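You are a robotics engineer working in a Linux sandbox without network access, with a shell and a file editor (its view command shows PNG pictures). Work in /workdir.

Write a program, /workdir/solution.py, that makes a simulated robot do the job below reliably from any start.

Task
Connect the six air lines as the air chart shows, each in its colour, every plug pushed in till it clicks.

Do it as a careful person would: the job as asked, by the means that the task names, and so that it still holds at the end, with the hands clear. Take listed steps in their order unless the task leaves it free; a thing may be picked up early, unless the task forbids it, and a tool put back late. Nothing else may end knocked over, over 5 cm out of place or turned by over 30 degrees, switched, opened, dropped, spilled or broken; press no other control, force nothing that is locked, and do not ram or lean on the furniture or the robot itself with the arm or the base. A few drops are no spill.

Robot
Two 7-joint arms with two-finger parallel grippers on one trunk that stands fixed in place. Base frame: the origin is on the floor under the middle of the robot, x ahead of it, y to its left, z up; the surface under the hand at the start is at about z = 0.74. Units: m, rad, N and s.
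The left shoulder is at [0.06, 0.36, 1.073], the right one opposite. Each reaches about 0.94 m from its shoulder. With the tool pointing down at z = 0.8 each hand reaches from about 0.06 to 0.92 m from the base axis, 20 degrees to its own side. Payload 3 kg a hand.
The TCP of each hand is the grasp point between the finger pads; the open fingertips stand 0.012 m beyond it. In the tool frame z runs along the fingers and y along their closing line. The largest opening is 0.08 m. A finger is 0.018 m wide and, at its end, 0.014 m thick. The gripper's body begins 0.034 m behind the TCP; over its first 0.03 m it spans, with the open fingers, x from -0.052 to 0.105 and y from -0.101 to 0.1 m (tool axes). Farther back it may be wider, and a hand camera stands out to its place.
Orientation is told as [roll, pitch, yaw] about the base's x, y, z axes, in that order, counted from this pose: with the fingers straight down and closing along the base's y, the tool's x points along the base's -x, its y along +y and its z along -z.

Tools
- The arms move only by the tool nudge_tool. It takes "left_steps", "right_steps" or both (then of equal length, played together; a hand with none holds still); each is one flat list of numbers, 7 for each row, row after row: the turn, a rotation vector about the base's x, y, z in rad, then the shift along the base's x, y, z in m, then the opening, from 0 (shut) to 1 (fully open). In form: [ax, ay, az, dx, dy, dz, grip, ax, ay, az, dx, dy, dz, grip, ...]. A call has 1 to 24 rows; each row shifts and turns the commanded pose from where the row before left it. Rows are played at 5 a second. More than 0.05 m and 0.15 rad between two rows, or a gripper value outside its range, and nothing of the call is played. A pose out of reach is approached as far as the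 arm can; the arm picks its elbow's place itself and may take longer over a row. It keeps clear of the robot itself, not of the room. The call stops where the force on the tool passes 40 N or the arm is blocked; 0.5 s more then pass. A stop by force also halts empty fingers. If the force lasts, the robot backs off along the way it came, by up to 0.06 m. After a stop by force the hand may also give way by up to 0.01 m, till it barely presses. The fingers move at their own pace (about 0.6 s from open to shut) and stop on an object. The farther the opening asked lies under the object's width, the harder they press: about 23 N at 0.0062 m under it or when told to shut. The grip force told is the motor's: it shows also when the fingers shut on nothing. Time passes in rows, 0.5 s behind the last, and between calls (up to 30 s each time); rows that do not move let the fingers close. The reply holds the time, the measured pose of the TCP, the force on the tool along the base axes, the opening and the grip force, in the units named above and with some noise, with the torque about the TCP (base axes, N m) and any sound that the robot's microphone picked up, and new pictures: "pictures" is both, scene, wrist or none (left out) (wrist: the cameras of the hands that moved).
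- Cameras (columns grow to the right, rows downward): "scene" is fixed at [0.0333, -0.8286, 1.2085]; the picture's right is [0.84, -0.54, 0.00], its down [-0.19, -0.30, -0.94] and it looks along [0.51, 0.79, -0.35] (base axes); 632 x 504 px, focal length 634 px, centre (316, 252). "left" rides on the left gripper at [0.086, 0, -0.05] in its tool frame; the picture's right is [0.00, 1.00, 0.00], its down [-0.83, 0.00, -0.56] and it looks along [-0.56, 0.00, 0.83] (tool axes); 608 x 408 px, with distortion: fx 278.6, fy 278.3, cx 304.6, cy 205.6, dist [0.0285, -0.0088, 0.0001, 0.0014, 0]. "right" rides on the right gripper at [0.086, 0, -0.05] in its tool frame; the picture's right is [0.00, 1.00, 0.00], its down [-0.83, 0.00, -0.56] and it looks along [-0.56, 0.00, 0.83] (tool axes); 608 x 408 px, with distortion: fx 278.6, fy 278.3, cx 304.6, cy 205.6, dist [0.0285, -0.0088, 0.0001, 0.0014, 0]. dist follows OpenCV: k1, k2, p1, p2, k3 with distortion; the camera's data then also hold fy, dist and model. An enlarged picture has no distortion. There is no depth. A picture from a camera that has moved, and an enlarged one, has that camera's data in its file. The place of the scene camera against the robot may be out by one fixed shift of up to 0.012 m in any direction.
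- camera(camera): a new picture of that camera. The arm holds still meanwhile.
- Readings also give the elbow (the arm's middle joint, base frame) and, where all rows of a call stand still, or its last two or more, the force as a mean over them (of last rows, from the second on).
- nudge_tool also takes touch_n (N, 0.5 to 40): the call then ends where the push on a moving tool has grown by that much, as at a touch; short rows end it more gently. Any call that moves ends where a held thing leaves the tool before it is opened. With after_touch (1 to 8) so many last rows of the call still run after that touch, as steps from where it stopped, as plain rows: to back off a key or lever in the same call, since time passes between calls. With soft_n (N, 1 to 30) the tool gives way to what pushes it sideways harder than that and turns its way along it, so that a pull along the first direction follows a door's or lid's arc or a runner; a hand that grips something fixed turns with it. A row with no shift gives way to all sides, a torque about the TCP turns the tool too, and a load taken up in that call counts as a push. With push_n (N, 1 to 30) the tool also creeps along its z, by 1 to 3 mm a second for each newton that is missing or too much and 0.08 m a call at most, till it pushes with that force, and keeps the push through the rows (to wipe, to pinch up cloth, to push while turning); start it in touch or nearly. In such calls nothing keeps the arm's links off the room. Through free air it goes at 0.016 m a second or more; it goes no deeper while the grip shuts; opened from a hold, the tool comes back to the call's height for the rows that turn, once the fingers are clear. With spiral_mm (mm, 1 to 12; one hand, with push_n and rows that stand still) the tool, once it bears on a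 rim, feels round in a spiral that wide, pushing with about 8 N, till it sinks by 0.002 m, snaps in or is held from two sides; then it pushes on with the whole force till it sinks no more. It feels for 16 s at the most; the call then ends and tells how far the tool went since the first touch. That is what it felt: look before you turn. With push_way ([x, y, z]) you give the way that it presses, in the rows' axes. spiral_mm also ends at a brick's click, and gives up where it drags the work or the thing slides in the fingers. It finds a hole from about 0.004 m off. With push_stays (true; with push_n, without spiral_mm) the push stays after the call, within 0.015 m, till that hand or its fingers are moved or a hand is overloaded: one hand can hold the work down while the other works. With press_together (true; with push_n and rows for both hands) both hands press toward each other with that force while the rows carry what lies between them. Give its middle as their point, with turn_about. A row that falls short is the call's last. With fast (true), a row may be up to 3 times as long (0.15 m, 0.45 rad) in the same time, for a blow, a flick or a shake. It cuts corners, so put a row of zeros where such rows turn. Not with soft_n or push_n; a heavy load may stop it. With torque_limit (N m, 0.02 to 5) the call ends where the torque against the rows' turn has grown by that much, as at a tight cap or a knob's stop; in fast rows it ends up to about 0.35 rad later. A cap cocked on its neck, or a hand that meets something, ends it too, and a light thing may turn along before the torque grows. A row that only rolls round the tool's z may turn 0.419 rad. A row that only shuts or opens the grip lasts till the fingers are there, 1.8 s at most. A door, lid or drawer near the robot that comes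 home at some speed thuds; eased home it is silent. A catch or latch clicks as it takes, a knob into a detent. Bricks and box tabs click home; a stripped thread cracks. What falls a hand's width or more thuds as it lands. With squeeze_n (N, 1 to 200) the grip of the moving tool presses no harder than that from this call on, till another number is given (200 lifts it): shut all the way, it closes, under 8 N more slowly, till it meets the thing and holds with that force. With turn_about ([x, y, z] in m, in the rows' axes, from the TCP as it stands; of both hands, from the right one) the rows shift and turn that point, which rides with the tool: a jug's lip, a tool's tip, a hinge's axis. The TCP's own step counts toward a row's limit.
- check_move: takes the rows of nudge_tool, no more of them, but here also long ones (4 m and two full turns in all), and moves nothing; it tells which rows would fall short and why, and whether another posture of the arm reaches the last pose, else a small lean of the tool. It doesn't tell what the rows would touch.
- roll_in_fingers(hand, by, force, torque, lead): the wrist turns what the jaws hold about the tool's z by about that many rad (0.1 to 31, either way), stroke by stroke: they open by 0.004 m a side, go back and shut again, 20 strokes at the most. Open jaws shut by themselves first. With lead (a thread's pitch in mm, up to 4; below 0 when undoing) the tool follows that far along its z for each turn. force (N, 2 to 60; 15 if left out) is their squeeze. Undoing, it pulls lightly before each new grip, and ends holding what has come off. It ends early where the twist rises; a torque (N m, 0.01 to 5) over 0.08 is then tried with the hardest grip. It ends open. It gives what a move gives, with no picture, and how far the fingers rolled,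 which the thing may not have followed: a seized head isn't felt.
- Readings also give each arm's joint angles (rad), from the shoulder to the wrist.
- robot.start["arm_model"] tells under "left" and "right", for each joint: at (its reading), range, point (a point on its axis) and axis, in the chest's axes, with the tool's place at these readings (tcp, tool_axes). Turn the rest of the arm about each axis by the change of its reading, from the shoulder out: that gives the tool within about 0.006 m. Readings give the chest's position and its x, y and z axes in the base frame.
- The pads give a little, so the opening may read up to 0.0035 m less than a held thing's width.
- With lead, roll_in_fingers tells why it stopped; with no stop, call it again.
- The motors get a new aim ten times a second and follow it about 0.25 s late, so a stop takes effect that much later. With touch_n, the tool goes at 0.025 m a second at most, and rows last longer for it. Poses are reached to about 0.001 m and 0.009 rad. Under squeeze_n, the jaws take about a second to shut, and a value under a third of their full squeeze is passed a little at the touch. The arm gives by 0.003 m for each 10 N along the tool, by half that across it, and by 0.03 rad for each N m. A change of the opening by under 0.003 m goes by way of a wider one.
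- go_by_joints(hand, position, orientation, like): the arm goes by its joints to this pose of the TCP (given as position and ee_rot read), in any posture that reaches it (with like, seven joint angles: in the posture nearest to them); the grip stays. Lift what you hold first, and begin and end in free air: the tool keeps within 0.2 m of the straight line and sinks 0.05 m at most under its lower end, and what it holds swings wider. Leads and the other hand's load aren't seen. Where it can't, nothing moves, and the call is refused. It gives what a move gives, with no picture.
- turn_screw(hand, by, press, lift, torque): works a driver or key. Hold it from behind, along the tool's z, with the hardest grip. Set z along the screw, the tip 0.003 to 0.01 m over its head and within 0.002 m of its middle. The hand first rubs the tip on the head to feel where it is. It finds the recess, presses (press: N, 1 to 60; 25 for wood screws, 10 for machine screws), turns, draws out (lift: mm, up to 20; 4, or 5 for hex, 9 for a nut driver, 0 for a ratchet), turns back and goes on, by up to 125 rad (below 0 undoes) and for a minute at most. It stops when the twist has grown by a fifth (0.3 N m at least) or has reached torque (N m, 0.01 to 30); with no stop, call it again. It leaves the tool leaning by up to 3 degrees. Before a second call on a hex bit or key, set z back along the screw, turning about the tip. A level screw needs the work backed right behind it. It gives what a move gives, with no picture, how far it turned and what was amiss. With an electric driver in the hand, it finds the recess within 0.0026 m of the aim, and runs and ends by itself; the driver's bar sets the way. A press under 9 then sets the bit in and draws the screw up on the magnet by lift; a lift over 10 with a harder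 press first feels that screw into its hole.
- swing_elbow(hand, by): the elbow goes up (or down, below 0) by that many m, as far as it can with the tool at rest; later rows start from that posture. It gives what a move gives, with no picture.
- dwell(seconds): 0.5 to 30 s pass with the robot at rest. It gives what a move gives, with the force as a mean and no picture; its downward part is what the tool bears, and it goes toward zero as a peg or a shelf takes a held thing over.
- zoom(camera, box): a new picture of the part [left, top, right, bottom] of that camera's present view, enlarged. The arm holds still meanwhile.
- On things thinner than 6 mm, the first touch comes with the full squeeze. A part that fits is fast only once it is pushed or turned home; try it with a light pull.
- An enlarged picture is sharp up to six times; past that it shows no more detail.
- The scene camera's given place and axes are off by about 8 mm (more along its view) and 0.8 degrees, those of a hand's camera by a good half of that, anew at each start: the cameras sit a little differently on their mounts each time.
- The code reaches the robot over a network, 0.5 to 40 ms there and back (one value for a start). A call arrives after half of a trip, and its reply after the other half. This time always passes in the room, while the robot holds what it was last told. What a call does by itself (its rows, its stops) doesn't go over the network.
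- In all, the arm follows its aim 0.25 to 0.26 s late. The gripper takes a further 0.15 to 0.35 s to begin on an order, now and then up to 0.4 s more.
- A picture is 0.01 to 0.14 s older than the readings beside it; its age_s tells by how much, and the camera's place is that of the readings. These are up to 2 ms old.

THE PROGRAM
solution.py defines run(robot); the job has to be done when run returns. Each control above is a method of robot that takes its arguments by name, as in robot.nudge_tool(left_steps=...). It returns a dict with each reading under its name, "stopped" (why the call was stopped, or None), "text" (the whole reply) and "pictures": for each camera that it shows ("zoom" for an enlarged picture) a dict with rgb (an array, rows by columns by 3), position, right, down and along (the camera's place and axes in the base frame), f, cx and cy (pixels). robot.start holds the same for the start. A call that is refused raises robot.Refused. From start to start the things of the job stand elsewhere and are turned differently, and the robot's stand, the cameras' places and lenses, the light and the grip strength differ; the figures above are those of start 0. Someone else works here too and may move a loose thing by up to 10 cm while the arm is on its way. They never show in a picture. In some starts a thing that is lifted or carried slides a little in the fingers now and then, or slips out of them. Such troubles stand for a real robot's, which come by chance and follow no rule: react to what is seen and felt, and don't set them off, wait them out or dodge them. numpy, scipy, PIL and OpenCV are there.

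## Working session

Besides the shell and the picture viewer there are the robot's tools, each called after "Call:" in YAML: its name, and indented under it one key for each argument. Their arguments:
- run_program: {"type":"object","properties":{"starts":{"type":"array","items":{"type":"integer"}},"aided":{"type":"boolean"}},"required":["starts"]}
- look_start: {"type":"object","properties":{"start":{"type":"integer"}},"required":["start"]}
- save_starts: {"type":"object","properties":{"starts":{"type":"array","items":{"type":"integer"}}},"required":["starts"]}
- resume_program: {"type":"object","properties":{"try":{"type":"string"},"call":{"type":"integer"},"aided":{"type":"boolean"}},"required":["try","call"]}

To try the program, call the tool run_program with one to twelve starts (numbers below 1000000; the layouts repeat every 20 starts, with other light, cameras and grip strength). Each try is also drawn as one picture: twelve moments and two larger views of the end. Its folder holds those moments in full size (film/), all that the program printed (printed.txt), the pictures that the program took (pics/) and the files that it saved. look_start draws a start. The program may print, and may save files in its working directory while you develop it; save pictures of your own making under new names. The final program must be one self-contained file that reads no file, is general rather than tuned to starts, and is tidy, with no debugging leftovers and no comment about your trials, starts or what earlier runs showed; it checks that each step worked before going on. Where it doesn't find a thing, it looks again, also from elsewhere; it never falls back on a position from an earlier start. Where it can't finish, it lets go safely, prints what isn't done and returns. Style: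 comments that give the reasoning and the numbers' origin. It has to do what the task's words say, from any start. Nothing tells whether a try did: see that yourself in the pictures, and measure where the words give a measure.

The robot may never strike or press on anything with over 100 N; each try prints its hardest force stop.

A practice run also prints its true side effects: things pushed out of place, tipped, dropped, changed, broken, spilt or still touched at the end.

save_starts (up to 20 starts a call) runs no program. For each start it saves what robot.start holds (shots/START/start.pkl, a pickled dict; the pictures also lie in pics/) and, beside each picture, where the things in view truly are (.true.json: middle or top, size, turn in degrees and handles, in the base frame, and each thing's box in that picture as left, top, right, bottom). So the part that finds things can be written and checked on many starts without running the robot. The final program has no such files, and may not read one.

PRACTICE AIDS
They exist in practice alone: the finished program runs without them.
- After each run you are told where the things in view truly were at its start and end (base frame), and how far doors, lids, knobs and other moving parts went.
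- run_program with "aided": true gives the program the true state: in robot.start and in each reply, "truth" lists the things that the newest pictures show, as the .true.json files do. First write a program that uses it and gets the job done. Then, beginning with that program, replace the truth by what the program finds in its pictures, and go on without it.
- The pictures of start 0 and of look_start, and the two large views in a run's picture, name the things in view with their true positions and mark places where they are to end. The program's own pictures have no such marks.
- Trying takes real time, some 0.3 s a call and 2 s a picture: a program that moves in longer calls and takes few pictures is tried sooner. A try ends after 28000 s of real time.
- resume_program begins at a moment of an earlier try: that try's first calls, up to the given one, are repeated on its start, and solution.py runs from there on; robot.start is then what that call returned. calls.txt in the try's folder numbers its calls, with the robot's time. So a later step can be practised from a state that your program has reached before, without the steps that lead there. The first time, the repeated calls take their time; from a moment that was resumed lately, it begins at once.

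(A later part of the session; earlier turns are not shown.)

Call:
run_program:
  starts: [80,81,82,83,84,85,86,87,88,89,90,91]

```text
start 80: the program ran to its end; ended at 805 s after 302 calls; force stops 0; side effects: none; picture: runs/028_start80/film.png
truly, at the start (base frame, m): blue air line middle [0.315, 0.012, 0.744]; blue air plug middle [0.413, 0.034, 0.747], turned -104.0 degrees; blue air plug middle [0.391, -0.054, 0.747], turned -104.0 degrees; red air line middle [0.518, 0.391, 0.744]; red air plug middle [0.617, 0.407, 0.747], turned -108.0 degrees; red air plug middle [0.59, 0.321, 0.747], turned -107.0 degrees; green air line middle [0.415, 0.139, 0.744]; green air plug middle [0.499, 0.194, 0.747], turned -84.0 degrees; green air plug middle [0.508, 0.104, 0.747], turned -84.0 degrees; red air line middle [0.342, -0.308, 0.746]; red air plug middle [0.434, -0.272, 0.747], turned -94.0 degrees; red air plug middle [0.427, -0.353, 0.747], turned -90.0 degrees; green air line middle [0.408, -0.326, 0.744]; green air plug middle [0.509, -0.327, 0.747], turned -118.0 degrees; green air plug middle [0.466, -0.407, 0.747], turned -117.0 degrees; yellow air line middle [0.345, -0.184, 0.744]
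truly, at the end (base frame, m): blue air line middle [0.453, 0.21, 0.77]; blue air plug middle [0.542, 0.25, 0.776], turned -90.0 degrees; blue air plug middle [0.542, 0.169, 0.776], turned -90.0 degrees; red air line middle [0.454, 0.082, 0.768]; red air plug middle [0.542, 0.135, 0.776], turned -90.0 degrees; red air plug middle [0.542, 0.029, 0.776], turned -90.0 degrees; green air line middle [0.454, 0.043, 0.77]; green air plug middle [0.542, 0.101, 0.776], turned -90.0 degrees; green air plug middle [0.542, -0.015, 0.776], turned -90.0 degrees; red air line middle [0.458, -0.26, 0.767]; red air plug middle [0.542, -0.185, 0.776], turned -89.0 degrees; red air plug middle [0.542, -0.335, 0.776], turned -90.0 degrees; green air line middle [0.452, -0.265, 0.77]; green air plug middle [0.542, -0.229, 0.776], turned -90.0 degrees; green air plug middle [0.542, -0.301, 0.775], turned -89.0 degrees; yellow air line middle [0.453, -0.409, 0.769]
All six lines are connected.

start 81: the program ran to its end; ended at 811 s after 310 calls; force stops 0; side effects: none; picture: runs/028_start81/film.png
truly, at the start (base frame, m): blue air line middle [0.42, 0.014, 0.748]; blue air plug middle [0.473, 0.094, 0.747], turned -59.0 degrees; blue air plug middle [0.508, 0.043, 0.747], turned -45.0 degrees; red air line middle [0.437, 0.398, 0.744]; red air plug middle [0.503, 0.474, 0.747], turned -68.0 degrees; red air plug middle [0.537, 0.39, 0.747], turned -68.0 degrees; green air line middle [0.458, 0.166, 0.744]; green air plug middle [0.507, 0.251, 0.747], turned -55.0 degrees; green air plug middle [0.56, 0.177, 0.747], turned -55.0 degrees; red air line middle [0.434, -0.097, 0.748]; red air plug middle [0.531, -0.069, 0.747], turned -101.0 degrees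; red air plug middle [0.511, -0.158, 0.747], turned -101.0 degrees; green air line middle [0.352, -0.258, 0.743]; green air plug middle [0.441, -0.211, 0.747], turned -89.0 degrees; green air plug middle [0.442, -0.301, 0.747], turned -89.0 degrees; yellow air line middle [0.362, -0.051, 0.745]
truly, at the end (base frame, m): blue air line middle [0.503, 0.31, 0.769]; blue air plug middle [0.592, 0.35, 0.776], turned -90.0 degrees; blue air plug middle [0.592, 0.269, 0.776], turned -90.0 degrees; red air line middle [0.504, 0.182, 0.767]; red air plug middle [0.592, 0.235, 0.776], turned -90.0 degrees; red air plug middle [0.592, 0.129, 0.776], turned -90.0 degrees; green air line middle [0.504, 0.146, 0.769]; green air plug middle [0.592, 0.201, 0.776], turned -90.0 degrees; green air plug middle [0.592, 0.085, 0.775], turned -90.0 degrees; red air line middle [0.508, -0.161, 0.77]; red air plug middle [0.592, -0.085, 0.776], turned -89.0 degrees; red air plug middle [0.592, -0.235, 0.776], turned -90.0 degrees; green air line middle [0.502, -0.165, 0.773]; green air plug middle [0.592, -0.129, 0.776], turned -90.0 degrees; green air plug middle [0.592, -0.201, 0.776], turned -89.0 degrees; yellow air line middle [0.503, -0.309, 0.769]
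All six lines are connected.

start 82: the program ran to its end; ended at 827 s after 309 calls; force stops 0; side effects: none; picture: runs/028_start82/film.png
truly, at the start (base frame, m): blue air line middle [0.513, 0.108, 0.744]; blue air plug middle [0.599, 0.16, 0.747], turned -86.0 degrees; blue air plug middle [0.606, 0.07, 0.747], turned -86.0 degrees; red air line middle [0.545, 0.487, 0.744]; red air plug middle [0.641, 0.513, 0.747], turned -102.0 degrees; red air plug middle [0.623, 0.425, 0.747], turned -101.0 degrees; green air line middle [0.43, 0.385, 0.744]; green air plug middle [0.53, 0.398, 0.747], turned -110.0 degrees; green air plug middle [0.499, 0.313, 0.747], turned -110.0 degrees; red air line middle [0.403, -0.057, 0.743]; red air plug middle [0.499, -0.028, 0.748], turned -100.0 degrees; red air plug middle [0.483, -0.118, 0.747], turned -101.0 degrees; green air line middle [0.509, -0.224, 0.744]; green air plug middle [0.59, -0.165, 0.747], turned -81.0 degrees; green air plug middle [0.604, -0.254, 0.747], turned -81.0 degrees; yellow air line middle [0.513, -0.04, 0.744]
truly, at the end (base frame, m): blue air line middle [0.553, 0.36, 0.769]; blue air plug middle [0.642, 0.4, 0.776], turned -90.0 degrees; blue air plug middle [0.642, 0.319, 0.776], turned -91.0 degrees; red air line middle [0.554, 0.232, 0.768]; red air plug middle [0.642, 0.285, 0.776], turned -90.0 degrees; red air plug middle [0.642, 0.179, 0.776], turned -90.0 degrees; green air line middle [0.554, 0.194, 0.771]; green air plug middle [0.642, 0.251, 0.776], turned -90.0 degrees; green air plug middle [0.642, 0.135, 0.776], turned -90.0 degrees; red air line middle [0.558, -0.111, 0.767]; red air plug middle [0.642, -0.035, 0.776], turned -89.0 degrees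; red air plug middle [0.642, -0.185, 0.776], turned -90.0 degrees; green air line middle [0.552, -0.115, 0.771]; green air plug middle [0.642, -0.079, 0.776], turned -90.0 degrees; green air plug middle [0.642, -0.151, 0.776], turned -90.0 degrees; yellow air line middle [0.553, -0.259, 0.769]
All six lines are connected.

start 83: the program ran to its end; ended at 664 s after 259 calls; force stops 0; side effects: none; picture: runs/028_start83/film.png
truly, at the start (base frame, m): blue air line middle [0.376, -0.017, 0.746]; blue air plug middle [0.44, 0.059, 0.747], turned -67.0 degrees; blue air plug middle [0.475, -0.021, 0.747], turned -66.0 degrees; red air line middle [0.439, 0.401, 0.744]; red air plug middle [0.53, 0.441, 0.747], turned -93.0 degrees; red air plug middle [0.526, 0.351, 0.747], turned -93.0 degrees; green air line middle [0.455, 0.246, 0.744]; green air plug middle [0.554, 0.263, 0.747], turned -107.0 degrees; green air plug middle [0.527, 0.177, 0.747], turned -107.0 degrees; red air line middle [0.423, -0.216, 0.744]; red air plug middle [0.522, -0.231, 0.747], turned -126.0 degrees; red air plug middle [0.47, -0.305, 0.747], turned -126.0 degrees; green air line middle [0.465, -0.396, 0.744]; green air plug middle [0.559, -0.359, 0.747], turned -96.0 degrees; green air plug middle [0.55, -0.449, 0.747], turned -96.0 degrees; yellow air line middle [0.475, -0.034, 0.744]
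truly, at the end (base frame, m): blue air line middle [0.503, 0.26, 0.77]; blue air plug middle [0.592, 0.3, 0.776], turned -90.0 degrees; blue air plug middle [0.592, 0.219, 0.776], turned -91.0 degrees; red air line middle [0.504, 0.132, 0.766]; red air plug middle [0.592, 0.185, 0.776], turned -90.0 degrees; red air plug middle [0.592, 0.079, 0.776], turned -90.0 degrees; green air line middle [0.504, 0.093, 0.77]; green air plug middle [0.592, 0.151, 0.776], turned -90.0 degrees; green air plug middle [0.592, 0.035, 0.776], turned -90.0 degrees; red air line middle [0.508, -0.21, 0.768]; red air plug middle [0.592, -0.135, 0.776], turned -89.0 degrees; red air plug middle [0.592, -0.285, 0.776], turned -90.0 degrees; green air line middle [0.502, -0.215, 0.771]; green air plug middle [0.592, -0.179, 0.776], turned -90.0 degrees; green air plug middle [0.592, -0.251, 0.776], turned -90.0 degrees; yellow air line middle [0.503, -0.359, 0.77]
All six lines are connected.

start 84: the program ran to its end; ended at 844 s after 313 calls; force stops 0; side effects: none; picture: runs/028_start84/film.png
truly, at the start (base frame, m): blue air line middle [0.392, 0.096, 0.743]; blue air plug middle [0.479, 0.147, 0.747], turned -86.0 degrees; blue air plug middle [0.484, 0.057, 0.747], turned -86.0 degrees; red air line middle [0.538, 0.354, 0.744]; red air plug middle [0.636, 0.373, 0.747], turned -106.0 degrees; red air plug middle [0.612, 0.287, 0.747], turned -106.0 degrees; green air line middle [0.522, 0.129, 0.75]; green air plug middle [0.618, 0.154, 0.747], turned -102.0 degrees; green air plug middle [0.599, 0.066, 0.747], turned -102.0 degrees; red air line middle [0.505, -0.162, 0.751]; red air plug middle [0.576, -0.222, 0.748], turned -158.0 degrees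; red air plug middle [0.516, -0.259, 0.747], turned -148.0 degrees; green air line middle [0.417, -0.371, 0.744]; green air plug middle [0.513, -0.341, 0.747], turned -100.0 degrees; green air plug middle [0.498, -0.43, 0.747], turned -100.0 degrees; yellow air line middle [0.492, -0.13, 0.744]
truly, at the end (base frame, m): blue air line middle [0.553, 0.26, 0.769]; blue air plug middle [0.642, 0.3, 0.776], turned -90.0 degrees; blue air plug middle [0.642, 0.219, 0.776], turned -90.0 degrees; red air line middle [0.554, 0.133, 0.768]; red air plug middle [0.642, 0.185, 0.776], turned -90.0 degrees; red air plug middle [0.642, 0.079, 0.776], turned -90.0 degrees; green air line middle [0.555, 0.093, 0.775]; green air plug middle [0.642, 0.151, 0.776], turned -90.0 degrees; green air plug middle [0.642, 0.035, 0.776], turned -90.0 degrees; red air line middle [0.558, -0.21, 0.767]; red air plug middle [0.642, -0.135, 0.776], turned -89.0 degrees; red air plug middle [0.642, -0.285, 0.776], turned -91.0 degrees; green air line middle [0.552, -0.215, 0.771]; green air plug middle [0.642, -0.179, 0.776], turned -90.0 degrees; green air plug middle [0.642, -0.251, 0.776], turned -90.0 degrees; yellow air line middle [0.553, -0.359, 0.769]
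All six lines are connected.

start 85: the program ran to its end; ended at 797 s after 309 calls; force stops 0; side effects: none; picture: runs/028_start85/film.png
truly, at the start (base frame, m): blue air line middle [0.318, 0.029, 0.744]; blue air plug middle [0.401, 0.084, 0.747], turned -83.0 degrees; blue air plug middle [0.412, -0.006, 0.747], turned -83.0 degrees; red air line middle [0.406, 0.384, 0.744]; red air plug middle [0.506, 0.378, 0.747], turned -120.0 degrees; red air plug middle [0.461, 0.3, 0.747], turned -120.0 degrees; green air line middle [0.396, 0.186, 0.744]; green air plug middle [0.479, 0.242, 0.747], turned -83.0 degrees; green air plug middle [0.49, 0.152, 0.747], turned -83.0 degrees; red air line middle [0.365, -0.222, 0.744]; red air plug middle [0.452, -0.174, 0.747], turned -88.0 degrees; red air plug middle [0.455, -0.264, 0.747], turned -88.0 degrees; green air line middle [0.413, -0.494, 0.744]; green air plug middle [0.492, -0.432, 0.747], turned -79.0 degrees; green air plug middle [0.509, -0.521, 0.747], turned -79.0 degrees; yellow air line middle [0.434, -0.114, 0.744]
truly, at the end (base frame, m): blue air line middle [0.453, 0.21, 0.769]; blue air plug middle [0.542, 0.25, 0.776], turned -90.0 degrees; blue air plug middle [0.542, 0.169, 0.776], turned -90.0 degrees; red air line middle [0.454, 0.083, 0.767]; red air plug middle [0.542, 0.135, 0.776], turned -90.0 degrees; red air plug middle [0.542, 0.029, 0.775], turned -90.0 degrees; green air line middle [0.454, 0.044, 0.77]; green air plug middle [0.542, 0.101, 0.776], turned -90.0 degrees; green air plug middle [0.542, -0.015, 0.776], turned -90.0 degrees; red air line middle [0.457, -0.26, 0.767]; red air plug middle [0.542, -0.185, 0.776], turned -89.0 degrees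; red air plug middle [0.541, -0.335, 0.776], turned -91.0 degrees; green air line middle [0.452, -0.265, 0.771]; green air plug middle [0.542, -0.229, 0.776], turned -90.0 degrees; green air plug middle [0.542, -0.301, 0.776], turned -90.0 degrees; yellow air line middle [0.453, -0.409, 0.768]
Trying again: the plug did not latch in port 2.
All six lines are connected.

start 86: the program ran to its end; ended at 818 s after 315 calls; force stops 0; side effects: none; picture: runs/028_start86/film.png
truly, at the start (base frame, m): blue air line middle [0.279, 0.044, 0.746]; blue air plug middle [0.371, 0.062, 0.747], turned -105.0 degrees; blue air plug middle [0.365, 0.011, 0.747], turned -84.0 degrees; red air line middle [0.381, 0.288, 0.744]; red air plug middle [0.48, 0.302, 0.747], turned -109.0 degrees; red air plug middle [0.452, 0.217, 0.747], turned -109.0 degrees; green air line middle [0.329, 0.095, 0.744]; green air plug middle [0.421, 0.134, 0.747], turned -94.0 degrees; green air plug middle [0.415, 0.044, 0.747], turned -94.0 degrees; red air line middle [0.319, -0.342, 0.744]; red air plug middle [0.373, -0.258, 0.747], turned -59.0 degrees; red air plug middle [0.419, -0.335, 0.747], turned -59.0 degrees; green air line middle [0.301, -0.49, 0.744]; green air plug middle [0.357, -0.407, 0.747], turned -61.0 degrees; green air plug middle [0.4, -0.486, 0.747], turned -61.0 degrees; yellow air line middle [0.406, -0.069, 0.744]
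truly, at the end (base frame, m): blue air line middle [0.403, 0.21, 0.77]; blue air plug middle [0.492, 0.25, 0.776], turned -90.0 degrees; blue air plug middle [0.492, 0.169, 0.776], turned -90.0 degrees; red air line middle [0.404, 0.082, 0.768]; red air plug middle [0.492, 0.135, 0.776], turned -90.0 degrees; red air plug middle [0.492, 0.029, 0.776], turned -90.0 degrees; green air line middle [0.404, 0.043, 0.77]; green air plug middle [0.492, 0.101, 0.776], turned -90.0 degrees; green air plug middle [0.492, -0.015, 0.776], turned -90.0 degrees; red air line middle [0.408, -0.261, 0.767]; red air plug middle [0.492, -0.185, 0.776], turned -89.0 degrees; red air plug middle [0.492, -0.335, 0.776], turned -90.0 degrees; green air line middle [0.402, -0.265, 0.771]; green air plug middle [0.492, -0.229, 0.776], turned -90.0 degrees; green air plug middle [0.492, -0.301, 0.776], turned -90.0 degrees; yellow air line middle [0.402, -0.409, 0.77]
All six lines are connected.

start 87: the program ran to its end; ended at 961 s after 368 calls; force stops 0; side effects: none; picture: runs/028_start87/film.png
truly, at the start (base frame, m): blue air line middle [0.432, 0.138, 0.744]; blue air plug middle [0.526, 0.17, 0.747], turned -98.0 degrees; blue air plug middle [0.514, 0.081, 0.747], turned -98.0 degrees; red air line middle [0.593, 0.538, 0.744]; red air plug middle [0.692, 0.553, 0.747], turned -108.0 degrees; red air plug middle [0.664, 0.467, 0.747], turned -108.0 degrees; green air line middle [0.51, 0.258, 0.744]; green air plug middle [0.596, 0.309, 0.747], turned -86.0 degrees; green air plug middle [0.602, 0.219, 0.747], turned -86.0 degrees; red air line middle [0.464, -0.094, 0.744]; red air plug middle [0.535, -0.025, 0.747], turned -73.0 degrees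; red air plug middle [0.562, -0.111, 0.747], turned -72.0 degrees; green air line middle [0.392, -0.229, 0.741]; green air plug middle [0.491, -0.236, 0.747], turned -121.0 degrees; green air plug middle [0.445, -0.313, 0.747], turned -121.0 degrees; yellow air line middle [0.53, 0.108, 0.748]
truly, at the end (base frame, m): blue air line middle [0.553, 0.36, 0.77]; blue air plug middle [0.642, 0.4, 0.776], turned -90.0 degrees; blue air plug middle [0.642, 0.319, 0.776], turned -90.0 degrees; red air line middle [0.554, 0.232, 0.766]; red air plug middle [0.642, 0.285, 0.776], turned -90.0 degrees; red air plug middle [0.642, 0.179, 0.776], turned -90.0 degrees; green air line middle [0.554, 0.193, 0.769]; green air plug middle [0.642, 0.251, 0.776], turned -90.0 degrees; green air plug middle [0.642, 0.135, 0.776], turned -90.0 degrees; red air line middle [0.558, -0.11, 0.766]; red air plug middle [0.642, -0.035, 0.776], turned -89.0 degrees; red air plug middle [0.642, -0.185, 0.776], turned -90.0 degrees; green air line middle [0.552, -0.115, 0.77]; green air plug middle [0.642, -0.079, 0.776], turned -90.0 degrees; green air plug middle [0.642, -0.151, 0.775], turned -89.0 degrees; yellow air line middle [0.553, -0.261, 0.773]
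Trying again: the hand came down on something beside the green line.
Trying again: the hand came down on something beside the green line.
Trying again: the hand came down on something beside the green line.
Trying again: the hand came down on something beside the green line.
Trying again: the hand came down on something beside the green line.
All six lines are connected.

start 88: the program ran to its end; ended at 762 s after 292 calls; force stops 0; side effects: none; picture: runs/028_start88/film.png
truly, at the start (base frame, m): blue air line middle [0.434, 0.019, 0.744]; blue air plug middle [0.488, 0.103, 0.747], turned -59.0 degrees; blue air plug middle [0.534, 0.026, 0.747], turned -59.0 degrees; red air line middle [0.511, 0.453, 0.744]; red air plug middle [0.611, 0.451, 0.747], turned -118.0 degrees; red air plug middle [0.569, 0.371, 0.747], turned -118.0 degrees; green air line middle [0.442, 0.254, 0.744]; green air plug middle [0.5, 0.336, 0.747], turned -62.0 degrees; green air plug middle [0.542, 0.256, 0.747], turned -62.0 degrees; red air line middle [0.45, -0.242, 0.744]; red air plug middle [0.508, -0.161, 0.747], turned -62.0 degrees; red air plug middle [0.55, -0.241, 0.747], turned -62.0 degrees; green air line middle [0.49, -0.333, 0.744]; green air plug middle [0.59, -0.328, 0.747], turned -114.0 degrees; green air plug middle [0.554, -0.41, 0.747], turned -114.0 degrees; yellow air line middle [0.521, 0.057, 0.749]
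truly, at the end (base frame, m): blue air line middle [0.553, 0.311, 0.768]; blue air plug middle [0.642, 0.35, 0.776], turned -90.0 degrees; blue air plug middle [0.642, 0.269, 0.776], turned -91.0 degrees; red air line middle [0.554, 0.183, 0.766]; red air plug middle [0.642, 0.235, 0.776], turned -91.0 degrees; red air plug middle [0.642, 0.129, 0.776], turned -90.0 degrees; green air line middle [0.554, 0.143, 0.769]; green air plug middle [0.642, 0.201, 0.776], turned -90.0 degrees; green air plug middle [0.642, 0.085, 0.776], turned -90.0 degrees; red air line middle [0.558, -0.161, 0.767]; red air plug middle [0.642, -0.085, 0.776], turned -89.0 degrees; red air plug middle [0.642, -0.235, 0.776], turned -90.0 degrees; green air line middle [0.552, -0.164, 0.771]; green air plug middle [0.642, -0.129, 0.776], turned -90.0 degrees; green air plug middle [0.642, -0.201, 0.776], turned -90.0 degrees; yellow air line middle [0.553, -0.315, 0.774]
All six lines are connected.

start 89: the program ran to its end; ended at 843 s after 324 calls; force stops 0; side effects: none; picture: runs/028_start89/film.png
truly, at the start (base frame, m): blue air line middle [0.489, -0.066, 0.744]; blue air plug middle [0.565, -0.002, 0.747], turned -77.0 degrees; blue air plug middle [0.586, -0.09, 0.747], turned -77.0 degrees; red air line middle [0.634, 0.403, 0.744]; red air plug middle [0.733, 0.414, 0.747], turned -110.0 degrees; red air plug middle [0.703, 0.329, 0.747], turned -110.0 degrees; green air line middle [0.461, 0.198, 0.744]; green air plug middle [0.553, 0.236, 0.747], turned -94.0 degrees; green air plug middle [0.546, 0.146, 0.747], turned -94.0 degrees; red air line middle [0.463, -0.333, 0.744]; red air plug middle [0.527, -0.257, 0.747], turned -67.0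 degrees; red air plug middle [0.563, -0.339, 0.747], turned -66.0 degrees; green air line middle [0.495, -0.435, 0.744]; green air plug middle [0.586, -0.393, 0.747], turned -92.0 degrees; green air plug middle [0.582, -0.483, 0.747], turned -92.0 degrees; yellow air line middle [0.556, -0.168, 0.744]
truly, at the end (base frame, m): blue air line middle [0.603, 0.21, 0.77]; blue air plug middle [0.692, 0.25, 0.776], turned -90.0 degrees; blue air plug middle [0.692, 0.169, 0.776], turned -90.0 degrees; red air line middle [0.604, 0.083, 0.766]; red air plug middle [0.692, 0.135, 0.776], turned -90.0 degrees; red air plug middle [0.692, 0.029, 0.776], turned -90.0 degrees; green air line middle [0.604, 0.043, 0.769]; green air plug middle [0.692, 0.101, 0.776], turned -90.0 degrees; green air plug middle [0.692, -0.015, 0.776], turned -90.0 degrees; red air line middle [0.608, -0.26, 0.768]; red air plug middle [0.692, -0.185, 0.776], turned -90.0 degrees; red air plug middle [0.692, -0.335, 0.776], turned -91.0 degrees; green air line middle [0.602, -0.265, 0.771]; green air plug middle [0.692, -0.229, 0.776], turned -90.0 degrees; green air plug middle [0.692, -0.301, 0.776], turned -90.0 degrees; yellow air line middle [0.602, -0.409, 0.77]
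All six lines are connected.

start 90: the program ran to its end; ended at 853 s after 322 calls; force stops 0; side effects: none; picture: runs/028_start90/film.png
truly, at the start (base frame, m): blue air line middle [0.326, 0.041, 0.745]; blue air plug middle [0.42, 0.073, 0.747], turned -98.0 degrees; blue air plug middle [0.41, -0.007, 0.747], turned -92.0 degrees; red air line middle [0.451, 0.424, 0.744]; red air plug middle [0.55, 0.411, 0.747], turned -124.0 degrees; red air plug middle [0.5, 0.336, 0.747], turned -124.0 degrees; green air line middle [0.422, 0.106, 0.744]; green air plug middle [0.517, 0.142, 0.747], turned -96.0 degrees; green air plug middle [0.504, 0.052, 0.747], turned -96.0 degrees; red air line middle [0.406, -0.186, 0.744]; red air plug middle [0.482, -0.121, 0.747], turned -76.0 degrees; red air plug middle [0.504, -0.208, 0.747], turned -76.0 degrees; green air line middle [0.353, -0.415, 0.744]; green air plug middle [0.448, -0.382, 0.747], turned -98.0 degrees; green air plug middle [0.435, -0.472, 0.747], turned -98.0 degrees; yellow air line middle [0.356, -0.108, 0.746]
truly, at the end (base frame, m): blue air line middle [0.453, 0.26, 0.77]; blue air plug middle [0.542, 0.3, 0.776], turned -90.0 degrees; blue air plug middle [0.542, 0.219, 0.776], turned -90.0 degrees; red air line middle [0.454, 0.132, 0.767]; red air plug middle [0.542, 0.185, 0.776], turned -90.0 degrees; red air plug middle [0.542, 0.079, 0.776], turned -90.0 degrees; green air line middle [0.454, 0.094, 0.769]; green air plug middle [0.542, 0.151, 0.776], turned -90.0 degrees; green air plug middle [0.542, 0.035, 0.775], turned -90.0 degrees; red air line middle [0.458, -0.21, 0.767]; red air plug middle [0.542, -0.135, 0.776], turned -89.0 degrees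; red air plug middle [0.542, -0.285, 0.776], turned -91.0 degrees; green air line middle [0.452, -0.214, 0.771]; green air plug middle [0.542, -0.179, 0.776], turned -90.0 degrees; green air plug middle [0.542, -0.251, 0.776], turned -90.0 degrees; yellow air line middle [0.452, -0.359, 0.77]
Trying again: the hand came down on something beside the yellow line.
All six lines are connected.

start 91: the program ran to its end; ended at 743 s after 289 calls; force stops 0; side effects: none; picture: runs/028_start91/film.png
truly, at the start (base frame, m): blue air line middle [0.353, 0.103, 0.744]; blue air plug middle [0.453, 0.097, 0.747], turned -121.0 degrees; blue air plug middle [0.407, 0.019, 0.747], turned -120.0 degrees; red air line middle [0.401, 0.245, 0.744]; red air plug middle [0.48, 0.305, 0.747], turned -79.0 degrees; red air plug middle [0.498, 0.217, 0.747], turned -80.0 degrees; green air line middle [0.426, 0.218, 0.746]; green air plug middle [0.51, 0.27, 0.747], turned -86.0 degrees; green air plug middle [0.521, 0.181, 0.747], turned -86.0 degrees; red air line middle [0.408, -0.199, 0.744]; red air plug middle [0.501, -0.161, 0.747], turned -94.0 degrees; red air plug middle [0.494, -0.25, 0.747], turned -94.0 degrees; green air line middle [0.338, -0.401, 0.744]; green air plug middle [0.414, -0.335, 0.747], turned -76.0 degrees; green air plug middle [0.436, -0.422, 0.747], turned -76.0 degrees; yellow air line middle [0.421, -0.035, 0.75]
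truly, at the end (base frame, m): blue air line middle [0.453, 0.31, 0.77]; blue air plug middle [0.542, 0.35, 0.776], turned -90.0 degrees; blue air plug middle [0.542, 0.269, 0.776], turned -90.0 degrees; red air line middle [0.454, 0.183, 0.765]; red air plug middle [0.542, 0.235, 0.776], turned -90.0 degrees; red air plug middle [0.542, 0.129, 0.776], turned -90.0 degrees; green air line middle [0.454, 0.143, 0.769]; green air plug middle [0.542, 0.201, 0.776], turned -90.0 degrees; green air plug middle [0.542, 0.085, 0.776], turned -90.0 degrees; red air line middle [0.458, -0.16, 0.767]; red air plug middle [0.542, -0.085, 0.776], turned -89.0 degrees; red air plug middle [0.542, -0.235, 0.776], turned -91.0 degrees; green air line middle [0.452, -0.164, 0.771]; green air plug middle [0.542, -0.129, 0.776], turned -90.0 degrees; green air plug middle [0.542, -0.201, 0.776], turned -90.0 degrees; yellow air line middle [0.453, -0.315, 0.779]
All six lines are connected.
```

```bash
cd /workdir; grep -n -B14 -A8 "MISHAP" runs/028_start85/log.txt | cut -c1-330
```

```text
28-  located ('r', [-96.1, 90.6, 6.0], -47, 1, 0.001) dump 14 []
29-  took call 105 left [-102.2   97.    12.8   -5.    -2.  -822.5] w 0.0119  dump 14
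30-  insert call 107 left [-56.8 129.3  78.2  -1.    2.   -2.5] w 0.0119  dump 14
31-   call 112 ['heard: snap', 'stopped in row 18 (left hand): touch; '] {'touch_n': 17} F [-0.6, -0.1, 0.4] w 0.0119 [-21.2 128.5  41.6  -3.    9.   -0.5]
32-LOOK call 116 t 318.7 dump 15 shown 12 in 4 r(-101,-74,0)(-98,-164,1) | g(-61,-332,9)(-45,-420,11) | g(137,551,0)(149,471,6) | y(-63,-470,0)(-52,-545,8)
33-  located ('g', [137.8, 552.0, 6.0], 1, 0, 0.006) dump 16 []
34-  took call 122 left [129.8 553.2  14.6  -2.   -2.    6.5] w 0.0122  dump 16
35-  insert call 127 left [-58.4 201.6  50.4  -5.    0.   -2.5] w 0.0122  dump 16
36-   call 132 ['stopped in row 16 (left hand): touch; '] {'touch_n': 17} F [1.6, -0.6, -3.1] w 0.0121 [-24.3 200.6  41.9   9.   12.    1.5]
37-   call 133 [] {'soft_n': 2} F [0.7, 0.1, -3.4] w 0.0121 [-24.3 200.5  41.9   9.   12.    1.5]
38-   call 134 ['stopped in row 9 (left hand): touch; '] {'touch_n': 21} F [0.2, 0.3, -2.5] w 0.0121 [-23.6 200.6  42.3   9.   19.   -0.5]
39-   call 135 [] {'soft_n': 2} F [1.1, -1.3, -3.5] w 0.0121 [-23.8 200.5  42.2   7.    7.    3.5]
40-   call 136 ['stopped in row 9 (left hand): touch; '] {'touch_n': 24} F [2.9, -0.9, -2.3] w 0.0121 [-21.9 200.3  42.4   7.   11.    1.5]
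41-   call 137 [] {'soft_n': 2} F [3.5, -1.0, -3.9] w 0.0121 [-22.  200.4  42.4   4.    9.    1.5]
42:MISHAP call 138 the plug did not latch in port 2 
43-       time_s: 375.7 | left_position: [0.5033, 0.1009, 0.7847] | left_ee_rot: [0.003, 0.004, 0.002] | left_contact_force: [0.0, 0.0, 0.0] | left_ft_torque: [0.0, 0.05, 0.0] | left_width: 0.0121 | left_gripper_force: 36.9 | left_joint angles: [0.386, 0.456, 0.124, 2.323, -0.155, 0.375, 0.644] | left_elbow: [0.2511, 0.2712, 1.3
44-   call 141 ['stopped in row 9 (left hand): touch; '] {'touch_n': 4} F [0.5, -0.1, 1.9] w 0.0121 [-90.3 200.3  16.3   2.   -3.    1.5]
45-LOOK call 150 t 401.4 dump 17 shown 12 in 4 r(-101,-74,2)(-97,-164,1) | g(-61,-332,10)(-44,-420,11) | g(-81,199,0)(-106,67,-25) | y(-63,-470,0)(-52,-545,8)
46-  located ('g', [-81.3, 199.7, 6.0], -1, -3, 0.005) dump 18 []
47-  took call 156 left [-89.9 200.1  14.1   3.   63.  -19.5] w 0.0122  dump 18
48-  insert call 160 left [-59.9 200.8  50.4  -4.    2.   -3.5] w 0.0121  dump 18
49-   call 165 ['heard: snap', 'stopped in row 17 (left hand): touch; '] {'touch_n': 17} F [0.2, 0.1, 0.7] w 0.0123 [-20.  200.5  42.2  -1.    2.   -0.5]
50-LOOK call 169 t 445.8 dump 19 shown 12 in 5 r(-101,-74,2)(-98,-164,2) | g*(-97,59,-48) | g(-61,-332,10)(-44,-420,11) | y(-62,-470,0)(-53,-545,9)
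```

```bash
cd /workdir; grep -n -B4 -A1 "MISHAP" runs/028_start87/log.txt | cut -c1-420; echo; grep -n -B4 -A5 "MISHAP" runs/028_start90/log.txt | cut -c1-420
```

```text
37-   call 127 ['heard: snap', 'stopped in row 20 (left hand): touch; '] {'touch_n': 17} F [-0.3, 0.1, -1.2] w 0.0124 [-19.3 129.1  40.6  -5.    5.    2.3]
38-LOOK call 131 t 356.1 dump 17 shown 12 in 4 r(-117,-75,17)(-90,-160,17) | g(-81,567,2)(-74,543,37) | g(-161,-285,-31)(-207,-362,-31) | y(-40,-429,-10)(-52,-500,-2)
39-  located ('g', [-81.4, 567.6, 5.9], 4, 0, 0.002) dump 18 []
40-   call 136 ['stopped in row 5 (left hand): touch; '] {'touch_n': 4} F [-0.5, -0.4, 0.5] w 0.0234 [-90.6 566.3  24.   -3.    2.   60.3]
41:MISHAP call 136 the hand came down on something beside the green line 
42-       time_s: 372.2 | left_position: [0.5622, 0.6158, 0.7651] | left_ee_rot: [-0.003, 0.002, 0.063] | left_contact_force: [-0.5, -0.4, 0.5] | left_ft_torque: [-0.02, 0.01, 0.0] | left_width: 0.0234 | left_gripper_force: 0.0 | left_joint angles: [-0.403, 0.592, -0.061, 2.131, 0.091, 0.424, -0.475] | left_elbow: [0.2847, 0.4628, 1.2892] | right_position: [0.5311, -0.4207, 1.0699] | right_ee_rot: [0.002, 0.005, 0.00
43-LOOK call 143 t 390.4 dump 19 shown 12 in 4 r(-117,-74,17)(-90,-159,17) | g(-82,567,2)(-73,543,37) | g(-161,-284,-31)(-207,-361,-31) | y(-40,-429,-10)(-52,-499,-2)
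44-  located ('g', [-73.1, 543.1, 5.1], 38, 1, 0.003) dump 20 []
45-   call 148 ['stopped in row 6 (left hand): touch; '] {'touch_n': 4} F [0.0, -0.7, 0.2] w 0.0241 [-80.5 535.7  21.6  -2.   -7.  665.3]
46:MISHAP call 148 the hand came down on something beside the green line 
47-       time_s: 406.4 | left_position: [0.5724, 0.5853, 0.7627] | left_ee_rot: [-0.002, -0.007, 0.668] | left_contact_force: [0.0, -0.7, 0.2] | left_ft_torque: [0.0, -0.02, 0.0] | left_width: 0.0241 | left_gripper_force: 0.0 | left_joint angles: [-0.311, 0.592, -0.091, 2.149, 0.129, 0.4, 0.162] | left_elbow: [0.2908, 0.4407, 1.2906] | right_position: [0.531, -0.4236, 1.072] | right_ee_rot: [0.004, 0.003, 0.007] | r
48-LOOK call 155 t 424.5 dump 21 shown 12 in 4 r(-117,-74,17)(-90,-160,16) | g(-82,568,2)(-74,543,37) | g(-162,-284,-31)(-208,-362,-31) | y(-41,-429,-10)(-52,-499,-1)
49-  located ('g', [-73.1, 542.9, 5.4], 38, 1, 0.002) dump 22 []
50-   call 160 ['stopped in row 6 (left hand): touch; '] {'touch_n': 4} F [-0.6, 0.0, 1.0] w 0.0244 [-80.7 537.5  23.2   5.    2.  655.3]
51:MISHAP call 160 the hand came down on something beside the green line 
52-       time_s: 440.1 | left_position: [0.5722, 0.5871, 0.7643] | left_ee_rot: [0.005, 0.002, 0.658] | left_contact_force: [-0.6, 0.0, 1.0] | left_ft_torque: [-0.02, -0.01, -0.02] | left_width: 0.0244 | left_gripper_force: 0.1 | left_joint angles: [-0.274, 0.592, -0.126, 2.142, 0.161, 0.419, 0.131] | left_elbow: [0.2936, 0.4346, 1.2907] | right_position: [0.5322, -0.4201, 1.0692] | right_ee_rot: [0.0, -0.002, 0.005
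53-LOOK call 167 t 457.9 dump 23 shown 12 in 4 r(-117,-75,16)(-90,-160,17) | g(-81,568,2)(-73,543,37) | g(-161,-285,-31)(-207,-362,-31) | y(-40,-429,-10)(-51,-500,-2)
54-  located ('g', [-81.5, 568.1, 6.0], 3, 0, 0.002) dump 24 []
55-   call 172 ['stopped in row 5 (left hand): touch; '] {'touch_n': 4} F [-0.4, -0.6, -0.2] w 0.0242 [-91.1 567.9  23.2   2.    3.   55.3]
56:MISHAP call 172 the hand came down on something beside the green line 
57-       time_s: 474.2 | left_position: [0.5617, 0.6174, 0.7643] | left_ee_rot: [0.002, 0.003, 0.058] | left_contact_force: [-0.4, -0.6, -0.2] | left_ft_torque: [0.0, 0.0, 0.01] | left_width: 0.0242 | left_gripper_force: 0.0 | left_joint angles: [-0.328, 0.6, -0.131, 2.126, 0.169, 0.428, -0.534] | left_elbow: [0.2906, 0.4484, 1.2889] | right_position: [0.5318, -0.4221, 1.0688] | right_ee_rot: [-0.005, -0.003, 0.005]
58-LOOK call 179 t 492.8 dump 25 shown 12 in 4 r(-117,-74,18)(-90,-160,17) | g(-82,568,1)(-73,542,37) | g(-161,-284,-31)(-207,-361,-32) | y(-40,-428,-10)(-51,-499,-2)
59-  located ('g', [-81.2, 568.1, 5.8], 3, 0, 0.002) dump 26 []
60-   call 184 ['stopped in row 5 (left hand): touch; '] {'touch_n': 4} F [0.1, 0.3, -0.2] w 0.0242 [-90.7 569.3  21.1  -2.    2.   53.3]
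61:MISHAP call 184 the hand came down on something beside the green line 
62-       time_s: 509.1 | left_position: [0.5621, 0.6188, 0.7622] | left_ee_rot: [-0.002, 0.002, 0.056] | left_contact_force: [0.1, 0.3, -0.2] | left_ft_torque: [-0.05, -0.02, 0.02] | left_width: 0.0242 | left_gripper_force: 0.2 | left_joint angles: [-0.333, 0.606, -0.127, 2.122, 0.176, 0.426, -0.543] | left_elbow: [0.2917, 0.4495, 1.2878] | right_position: [0.5309, -0.4226, 1.0694] | right_ee_rot: [0.0, 0.0, 0.002] 

50-   call 182 ['heard: snap', 'stopped in row 18 (left hand): touch; '] {'touch_n': 17} F [-0.6, -0.3, -0.7] w 0.0118 [-20.7  86.1  44.4  -5.    7.   -3.7]
51-LOOK call 186 t 515.8 dump 23 shown 12 in 6 r(-70,-72,13)(-48,-159,14)<y | g(-104,-333,-7)(-117,-421,-7) | y(-102,-24,-7)(-116,-118,-12)
52-  located ('y', [-117.0, -117.7, 6.8], -11, -2, 0.003) dump 24 []
53-   call 191 ['stopped in row 9 (right hand): touch; '] {'touch_n': 4} F [-0.2, -0.3, 1.7] w 0.0239 [-125.9 -114.7   17.2    5.     0.  -187.7]
54:MISHAP call 191 the hand came down on something beside the yellow line 
55-       time_s: 531.1 | left_position: [0.431, 0.4194, 1.0724] | left_ee_rot: [0.004, -0.001, -0.002] | left_contact_force: [0.2, -0.9, 0.2] | left_ft_torque: [0.0, -0.01, -0.03] | left_width: 0.0037 | left_gripper_force: 0.1 | left_joint angles: [0.026, -0.543, -0.171, 2.595, -0.103, 1.084, -0.075] | left_elbow: [-0.0339, 0.3775, 1.3864] | right_position: [0.4271, -0.1636, 0.7576] | right_ee_rot: [0.005, 0.0, -0.1
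56-LOOK call 199 t 549.1 dump 25 shown 12 in 6 r(-71,-71,13)(-48,-159,14)<y | g(-104,-332,-7)(-117,-422,-7) | y(-102,-26,-8)(-116,-118,-11)
57-  located ('y', [-102.5, -25.9, 4.9], -8, 2, 0.002) dump 26 []
58-  took call 205 right [-110.4  -26.2   15.1    4.     3.  -143.7] w 0.0118  dump 26
59-  lay [-0.1  -0.47  0.  ]
```

```bash
cd /workdir; sed -n 1,36p runs/028_start87/log.txt | cut -c1-260; sed -n 63,80p runs/028_start87/log.txt | cut -c1-260; cat dev/show2.py; python dev/show2.py 028:87:17 028:87:18 028:87:20
```

```text
row [0.655 0.05  0.05 ]
   UNWIND 10 right [[-0.1, -0.1, 0.3, 2.5, -0.5, 0.4, 0.3], [-0.9, 0.0, 1.2, 2.4, 0.1, 0.3, 0.6]] [[-0.1, -0.1, 0.4, 2.5, -0.5, 0.4, 0.3], [0.0, -0.0, 0.1, 2.0, 0.0, 1.1, 0.1]] None
cal left True [ 0.6544  0.0498  0.7411  0.0027 -0.0032 -0.0011 -0.0046 -0.0006  0.0013  0.0042]
cal right True [ 0.6519  0.0495  0.7404  0.0014 -0.003  -0.0027 -0.0001 -0.0044  0.0079  0.0053]
LOOK call 12 t 53.1 dump 3 shown 12 in 0 r(-117,-74,17)(-90,-160,17) | r(38,503,-18)(10,417,-18) | g(-161,-285,-31)(-207,-362,-31) | g(-56,259,3)(-51,170,3) | b(-125,121,-7)(-137,32,-9)<y | y(-23,58,-28)(-66,-20,-27)
  located ('g', [-56.8, 259.4, 5.3], 4, 1, 0.003) dump 4 []
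  took call 18 left [-65.2 259.1  14.1   2.   -4.   56.3] w 0.0123  dump 4
  lay [-0.09  0.54  0.  ]
   call 23 ['stopped in row 9 (left hand): touch; '] {'touch_n': 4} F [-0.5, -0.4, -0.2] w 0.0123 [-89.4 539.2  17.1   0.    3.   -0.7]
LOOK call 28 t 100.3 dump 5 shown 12 in 0 r(-117,-74,16)(-90,-160,17) | r(41,500,-14)(11,416,-14)<g | g(-162,-284,-31)(-208,-362,-32) | g(-80,541,4)(-65,457,6) | b(-125,121,-6)(-138,32,-8)<y | y(-23,58,-28)(-66,-20,-27)
  located ('y', [-65.4, -22.2, 5.6], -28, 2, 0.003) dump 6 []
  took call 34 right [ -73.4  -17.7   12.8    2.     0.  -479.4] w 0.0124  dump 6
  lay [-0.06 -0.5   0.  ]
LOOK call 45 t 151.8 dump 7 shown 12 in 0 r(-117,-75,17)(-90,-160,17) | r(40,500,-15)(11,416,-13)<g | g(-161,-285,-31)(-207,-362,-31) | g(-81,541,4)(-65,457,6) | b(-125,121,-6)(-138,32,-6) | y(-40,-429,-10)(-52,-500,-2)
  located ('b', [-126.8, 120.9, 5.6], -8, 1, 0.005) dump 8 []
  took call 51 left [-136.5  122.    12.4    4.     2.  -136.7] w 0.012  dump 8
  insert call 55 left [-59.4 349.8  48.9   0.   -2.    0.3] w 0.012  dump 8
   call 60 ['heard: snap', 'stopped in row 18 (left hand): touch; '] {'touch_n': 17} F [0.1, 1.0, -0.3] w 0.012 [-20.3 350.1  41.2   2.   -4.    1.3]
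LOOK call 64 t 195.2 dump 9 shown 12 in 1 r(-117,-74,16)(-90,-160,18) | r(40,501,-16)(11,416,-14)<g | g(-161,-284,-31)(-208,-362,-32) | g(-80,542,5)(-65,457,6) | b*(-53,229,-25) | y(-40,-429,-10)(-52,-500,-2)
  located ('b', [-53.7, 228.3, 5.0], -25, 0, 0.004) dump 10 []
  took call 70 left [ -61.4  231.9   14.6    3.    -2.  -422.7] w 0.0121  dump 10
  insert call 71 left [-55.7 269.6  79.8   3.    2.   -0.7] w 0.0121  dump 10
   call 76 ['heard: snap', 'stopped in row 20 (left hand): touch; '] {'touch_n': 17} F [0.0, 0.0, -0.8] w 0.0121 [-18.3 269.3  44.2   0.    5.   -4.7]
LOOK call 80 t 230.8 dump 11 shown 12 in 2 r(-117,-74,17)(-90,-160,17) | r(41,500,-15)(11,416,-14)<g | g(-161,-284,-31)(-207,-362,-31) | g(-80,541,4)(-65,457,6) | y(-41,-429,-10)(-52,-500,-2)
  hose green [-0.121   0.5389  0.003 ] 0.1564 0.031 [-0.1208  0.5379  0.005   0.1564] dump 12
  took call 86 left [-120.8  539.1   12.1   -5.    -3.   152.3] w 0.0052  dump 12
  lay [-0.121  0.56   0.   ]
LOOK call 96 t 276.0 dump 13 shown 12 in 2 r(-117,-74,16)(-90,-160,17) | r(41,500,-15)(12,416,-13) | g(-81,567,1)(-74,542,34) | g(-161,-285,-31)(-207,-362,-31) | y(-40,-429,-10)(-51,-500,-2)
  located ('r', [41.9, 500.9, 5.5], -15, 1, 0.001) dump 14 []
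  took call 102 left [  33.   504.1   14.3    0.    -5.  -253.7] w 0.0121  dump 14
  insert call 106 left [-58.2 235.5  49.4  -2.    1.   -4.7] w 0.0121  dump 14
   call 111 ['heard: snap', 'stopped in row 18 (left hand): touch; '] {'touch_n': 17} F [-0.9, 0.8, -0.8] w 0.0121 [-19.5 235.1  43.4   1.    5.   -0.7]
LOOK call 115 t 319.9 dump 15 shown 12 in 3 r*(-56,114,-25) | r(-117,-74,16)(-90,-160,17) | g(-81,567,2)(-74,543,37) | g(-161,-284,-31)(-207,-362,-31) | y(-40,-429,-10)(-51,-500,-2)
  located ('r', [-56.9, 113.8, 5.9], -25, 1, 0.001) dump 16 []
  took call 121 left [ -63.4  117.6   11.5   -2.     0.  -438.7] w 0.0124  dump 16
  insert call 122 left [-54.6 128.5  79.4   3.   -3.   -3.7] w 0.0124  dump 16
LOOK call 191 t 526.3 dump 27 shown 12 in 4 r(-117,-74,16)(-90,-160,16) | g(-161,-285,-31)(-208,-362,-31) | g(-81,568,2)(-72,541,36) | y(-40,-430,-10)(-52,-500,-1)
  located ('g', [-70.9, 541.5, 4.5], 37, 1, 0.002) dump 28 []
  took call 197 left [-78.9 535.4  11.5   0.    0.  647.3] w 0.0123  dump 28
  lay [-0.06    0.46   -1.5708]
LOOK call 208 t 576.9 dump 29 shown 12 in 4 r(-117,-74,16)(-90,-160,16) | g(-161,-284,-31)(-207,-362,-31) | g(17,440,-97)(-61,451,-92) | y(-40,-430,-10)(-52,-499,-1)
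  located ('g', [17.6, 440.5, 5.9], -96, 1, 0.001) dump 30 []
  took call 214 left [   18.2   448.4    13.1     2.      2.  -1674.7] w 0.012  dump 30
  insert call 219 left [-60.9 200.6  49.8  -4.   -2.   -1.7] w 0.012  dump 30
   call 224 ['heard: snap', 'stopped in row 18 (left hand): touch; '] {'touch_n': 17} F [0.1, 0.5, -0.6] w 0.012 [-20.1 201.   41.9   1.    3.   -0.7]
LOOK call 228 t 623.7 dump 31 shown 12 in 5 r(-117,-74,16)(-90,-160,16) | g*(-56,82,-25) | g(-161,-285,-31)(-208,-362,-31) | y(-41,-430,-10)(-52,-500,-1)
  located ('g', [-56.1, 81.4, 5.8], -25, 0, 0.002) dump 32 []
  took call 234 left [ -65.3   85.4   13.8   -5.     0.  -426.7] w 0.0121  dump 32
  insert call 235 left [-56.   85.6  79.7   3.    4.   -7.7] w 0.0121  dump 32
   call 240 ['heard: snap', 'stopped in row 17 (left hand): touch; '] {'touch_n': 17} F [-0.7, 0.5, -0.8] w 0.0121 [-21.7  84.9  43.    2.    7.    1.3]
LOOK call 244 t 658.9 dump 33 shown 12 in 6 r(-117,-74,17)(-90,-160,17) | g(-161,-285,-31)(-207,-362,-31) | y(-41,-429,-9)(-52,-500,-1)
  located ('g', [-162.0, -285.2, 5.4], -31, 1, 0.002) dump 34 []
  took call 250 right [-169.2 -278.8   13.8    5.     4.  -535.4] w 0.0123  dump 34
  lay [ 0.02   -0.46    1.5708]
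import sys; sys.path.insert(0,'dev')
from lib import *
def crop(e,y0=.0,y1=-.42,x0=.05,x1=-.26,scale=1.6):
    s=scene(e); im=draw(s,scale,(y0,y1))
    return im[int((.2-x0)*1000*scale):int((.2-x1)*1000*scale)]
if __name__=='__main__':
    ims=[]
    for a in sys.argv[1:]:
        n,s,i=a.split(':'); e=load(n,s)[int(i)]
        im=crop(e) if e[0]=='scene' else cv2.resize(img(e[1][-1]),(672,496))
        im=cv2.resize(im,(672,496)); cv2.putText(im,a,(5,15),0,.5,(0,0,255),1); ims.append(im)
    if len(ims)%2: ims.append(0*ims[0])
    cv2.imwrite('v/w.png',np.vstack([np.hstack(ims[k:k+2]) for k in range(0,len(ims),2)]))
```

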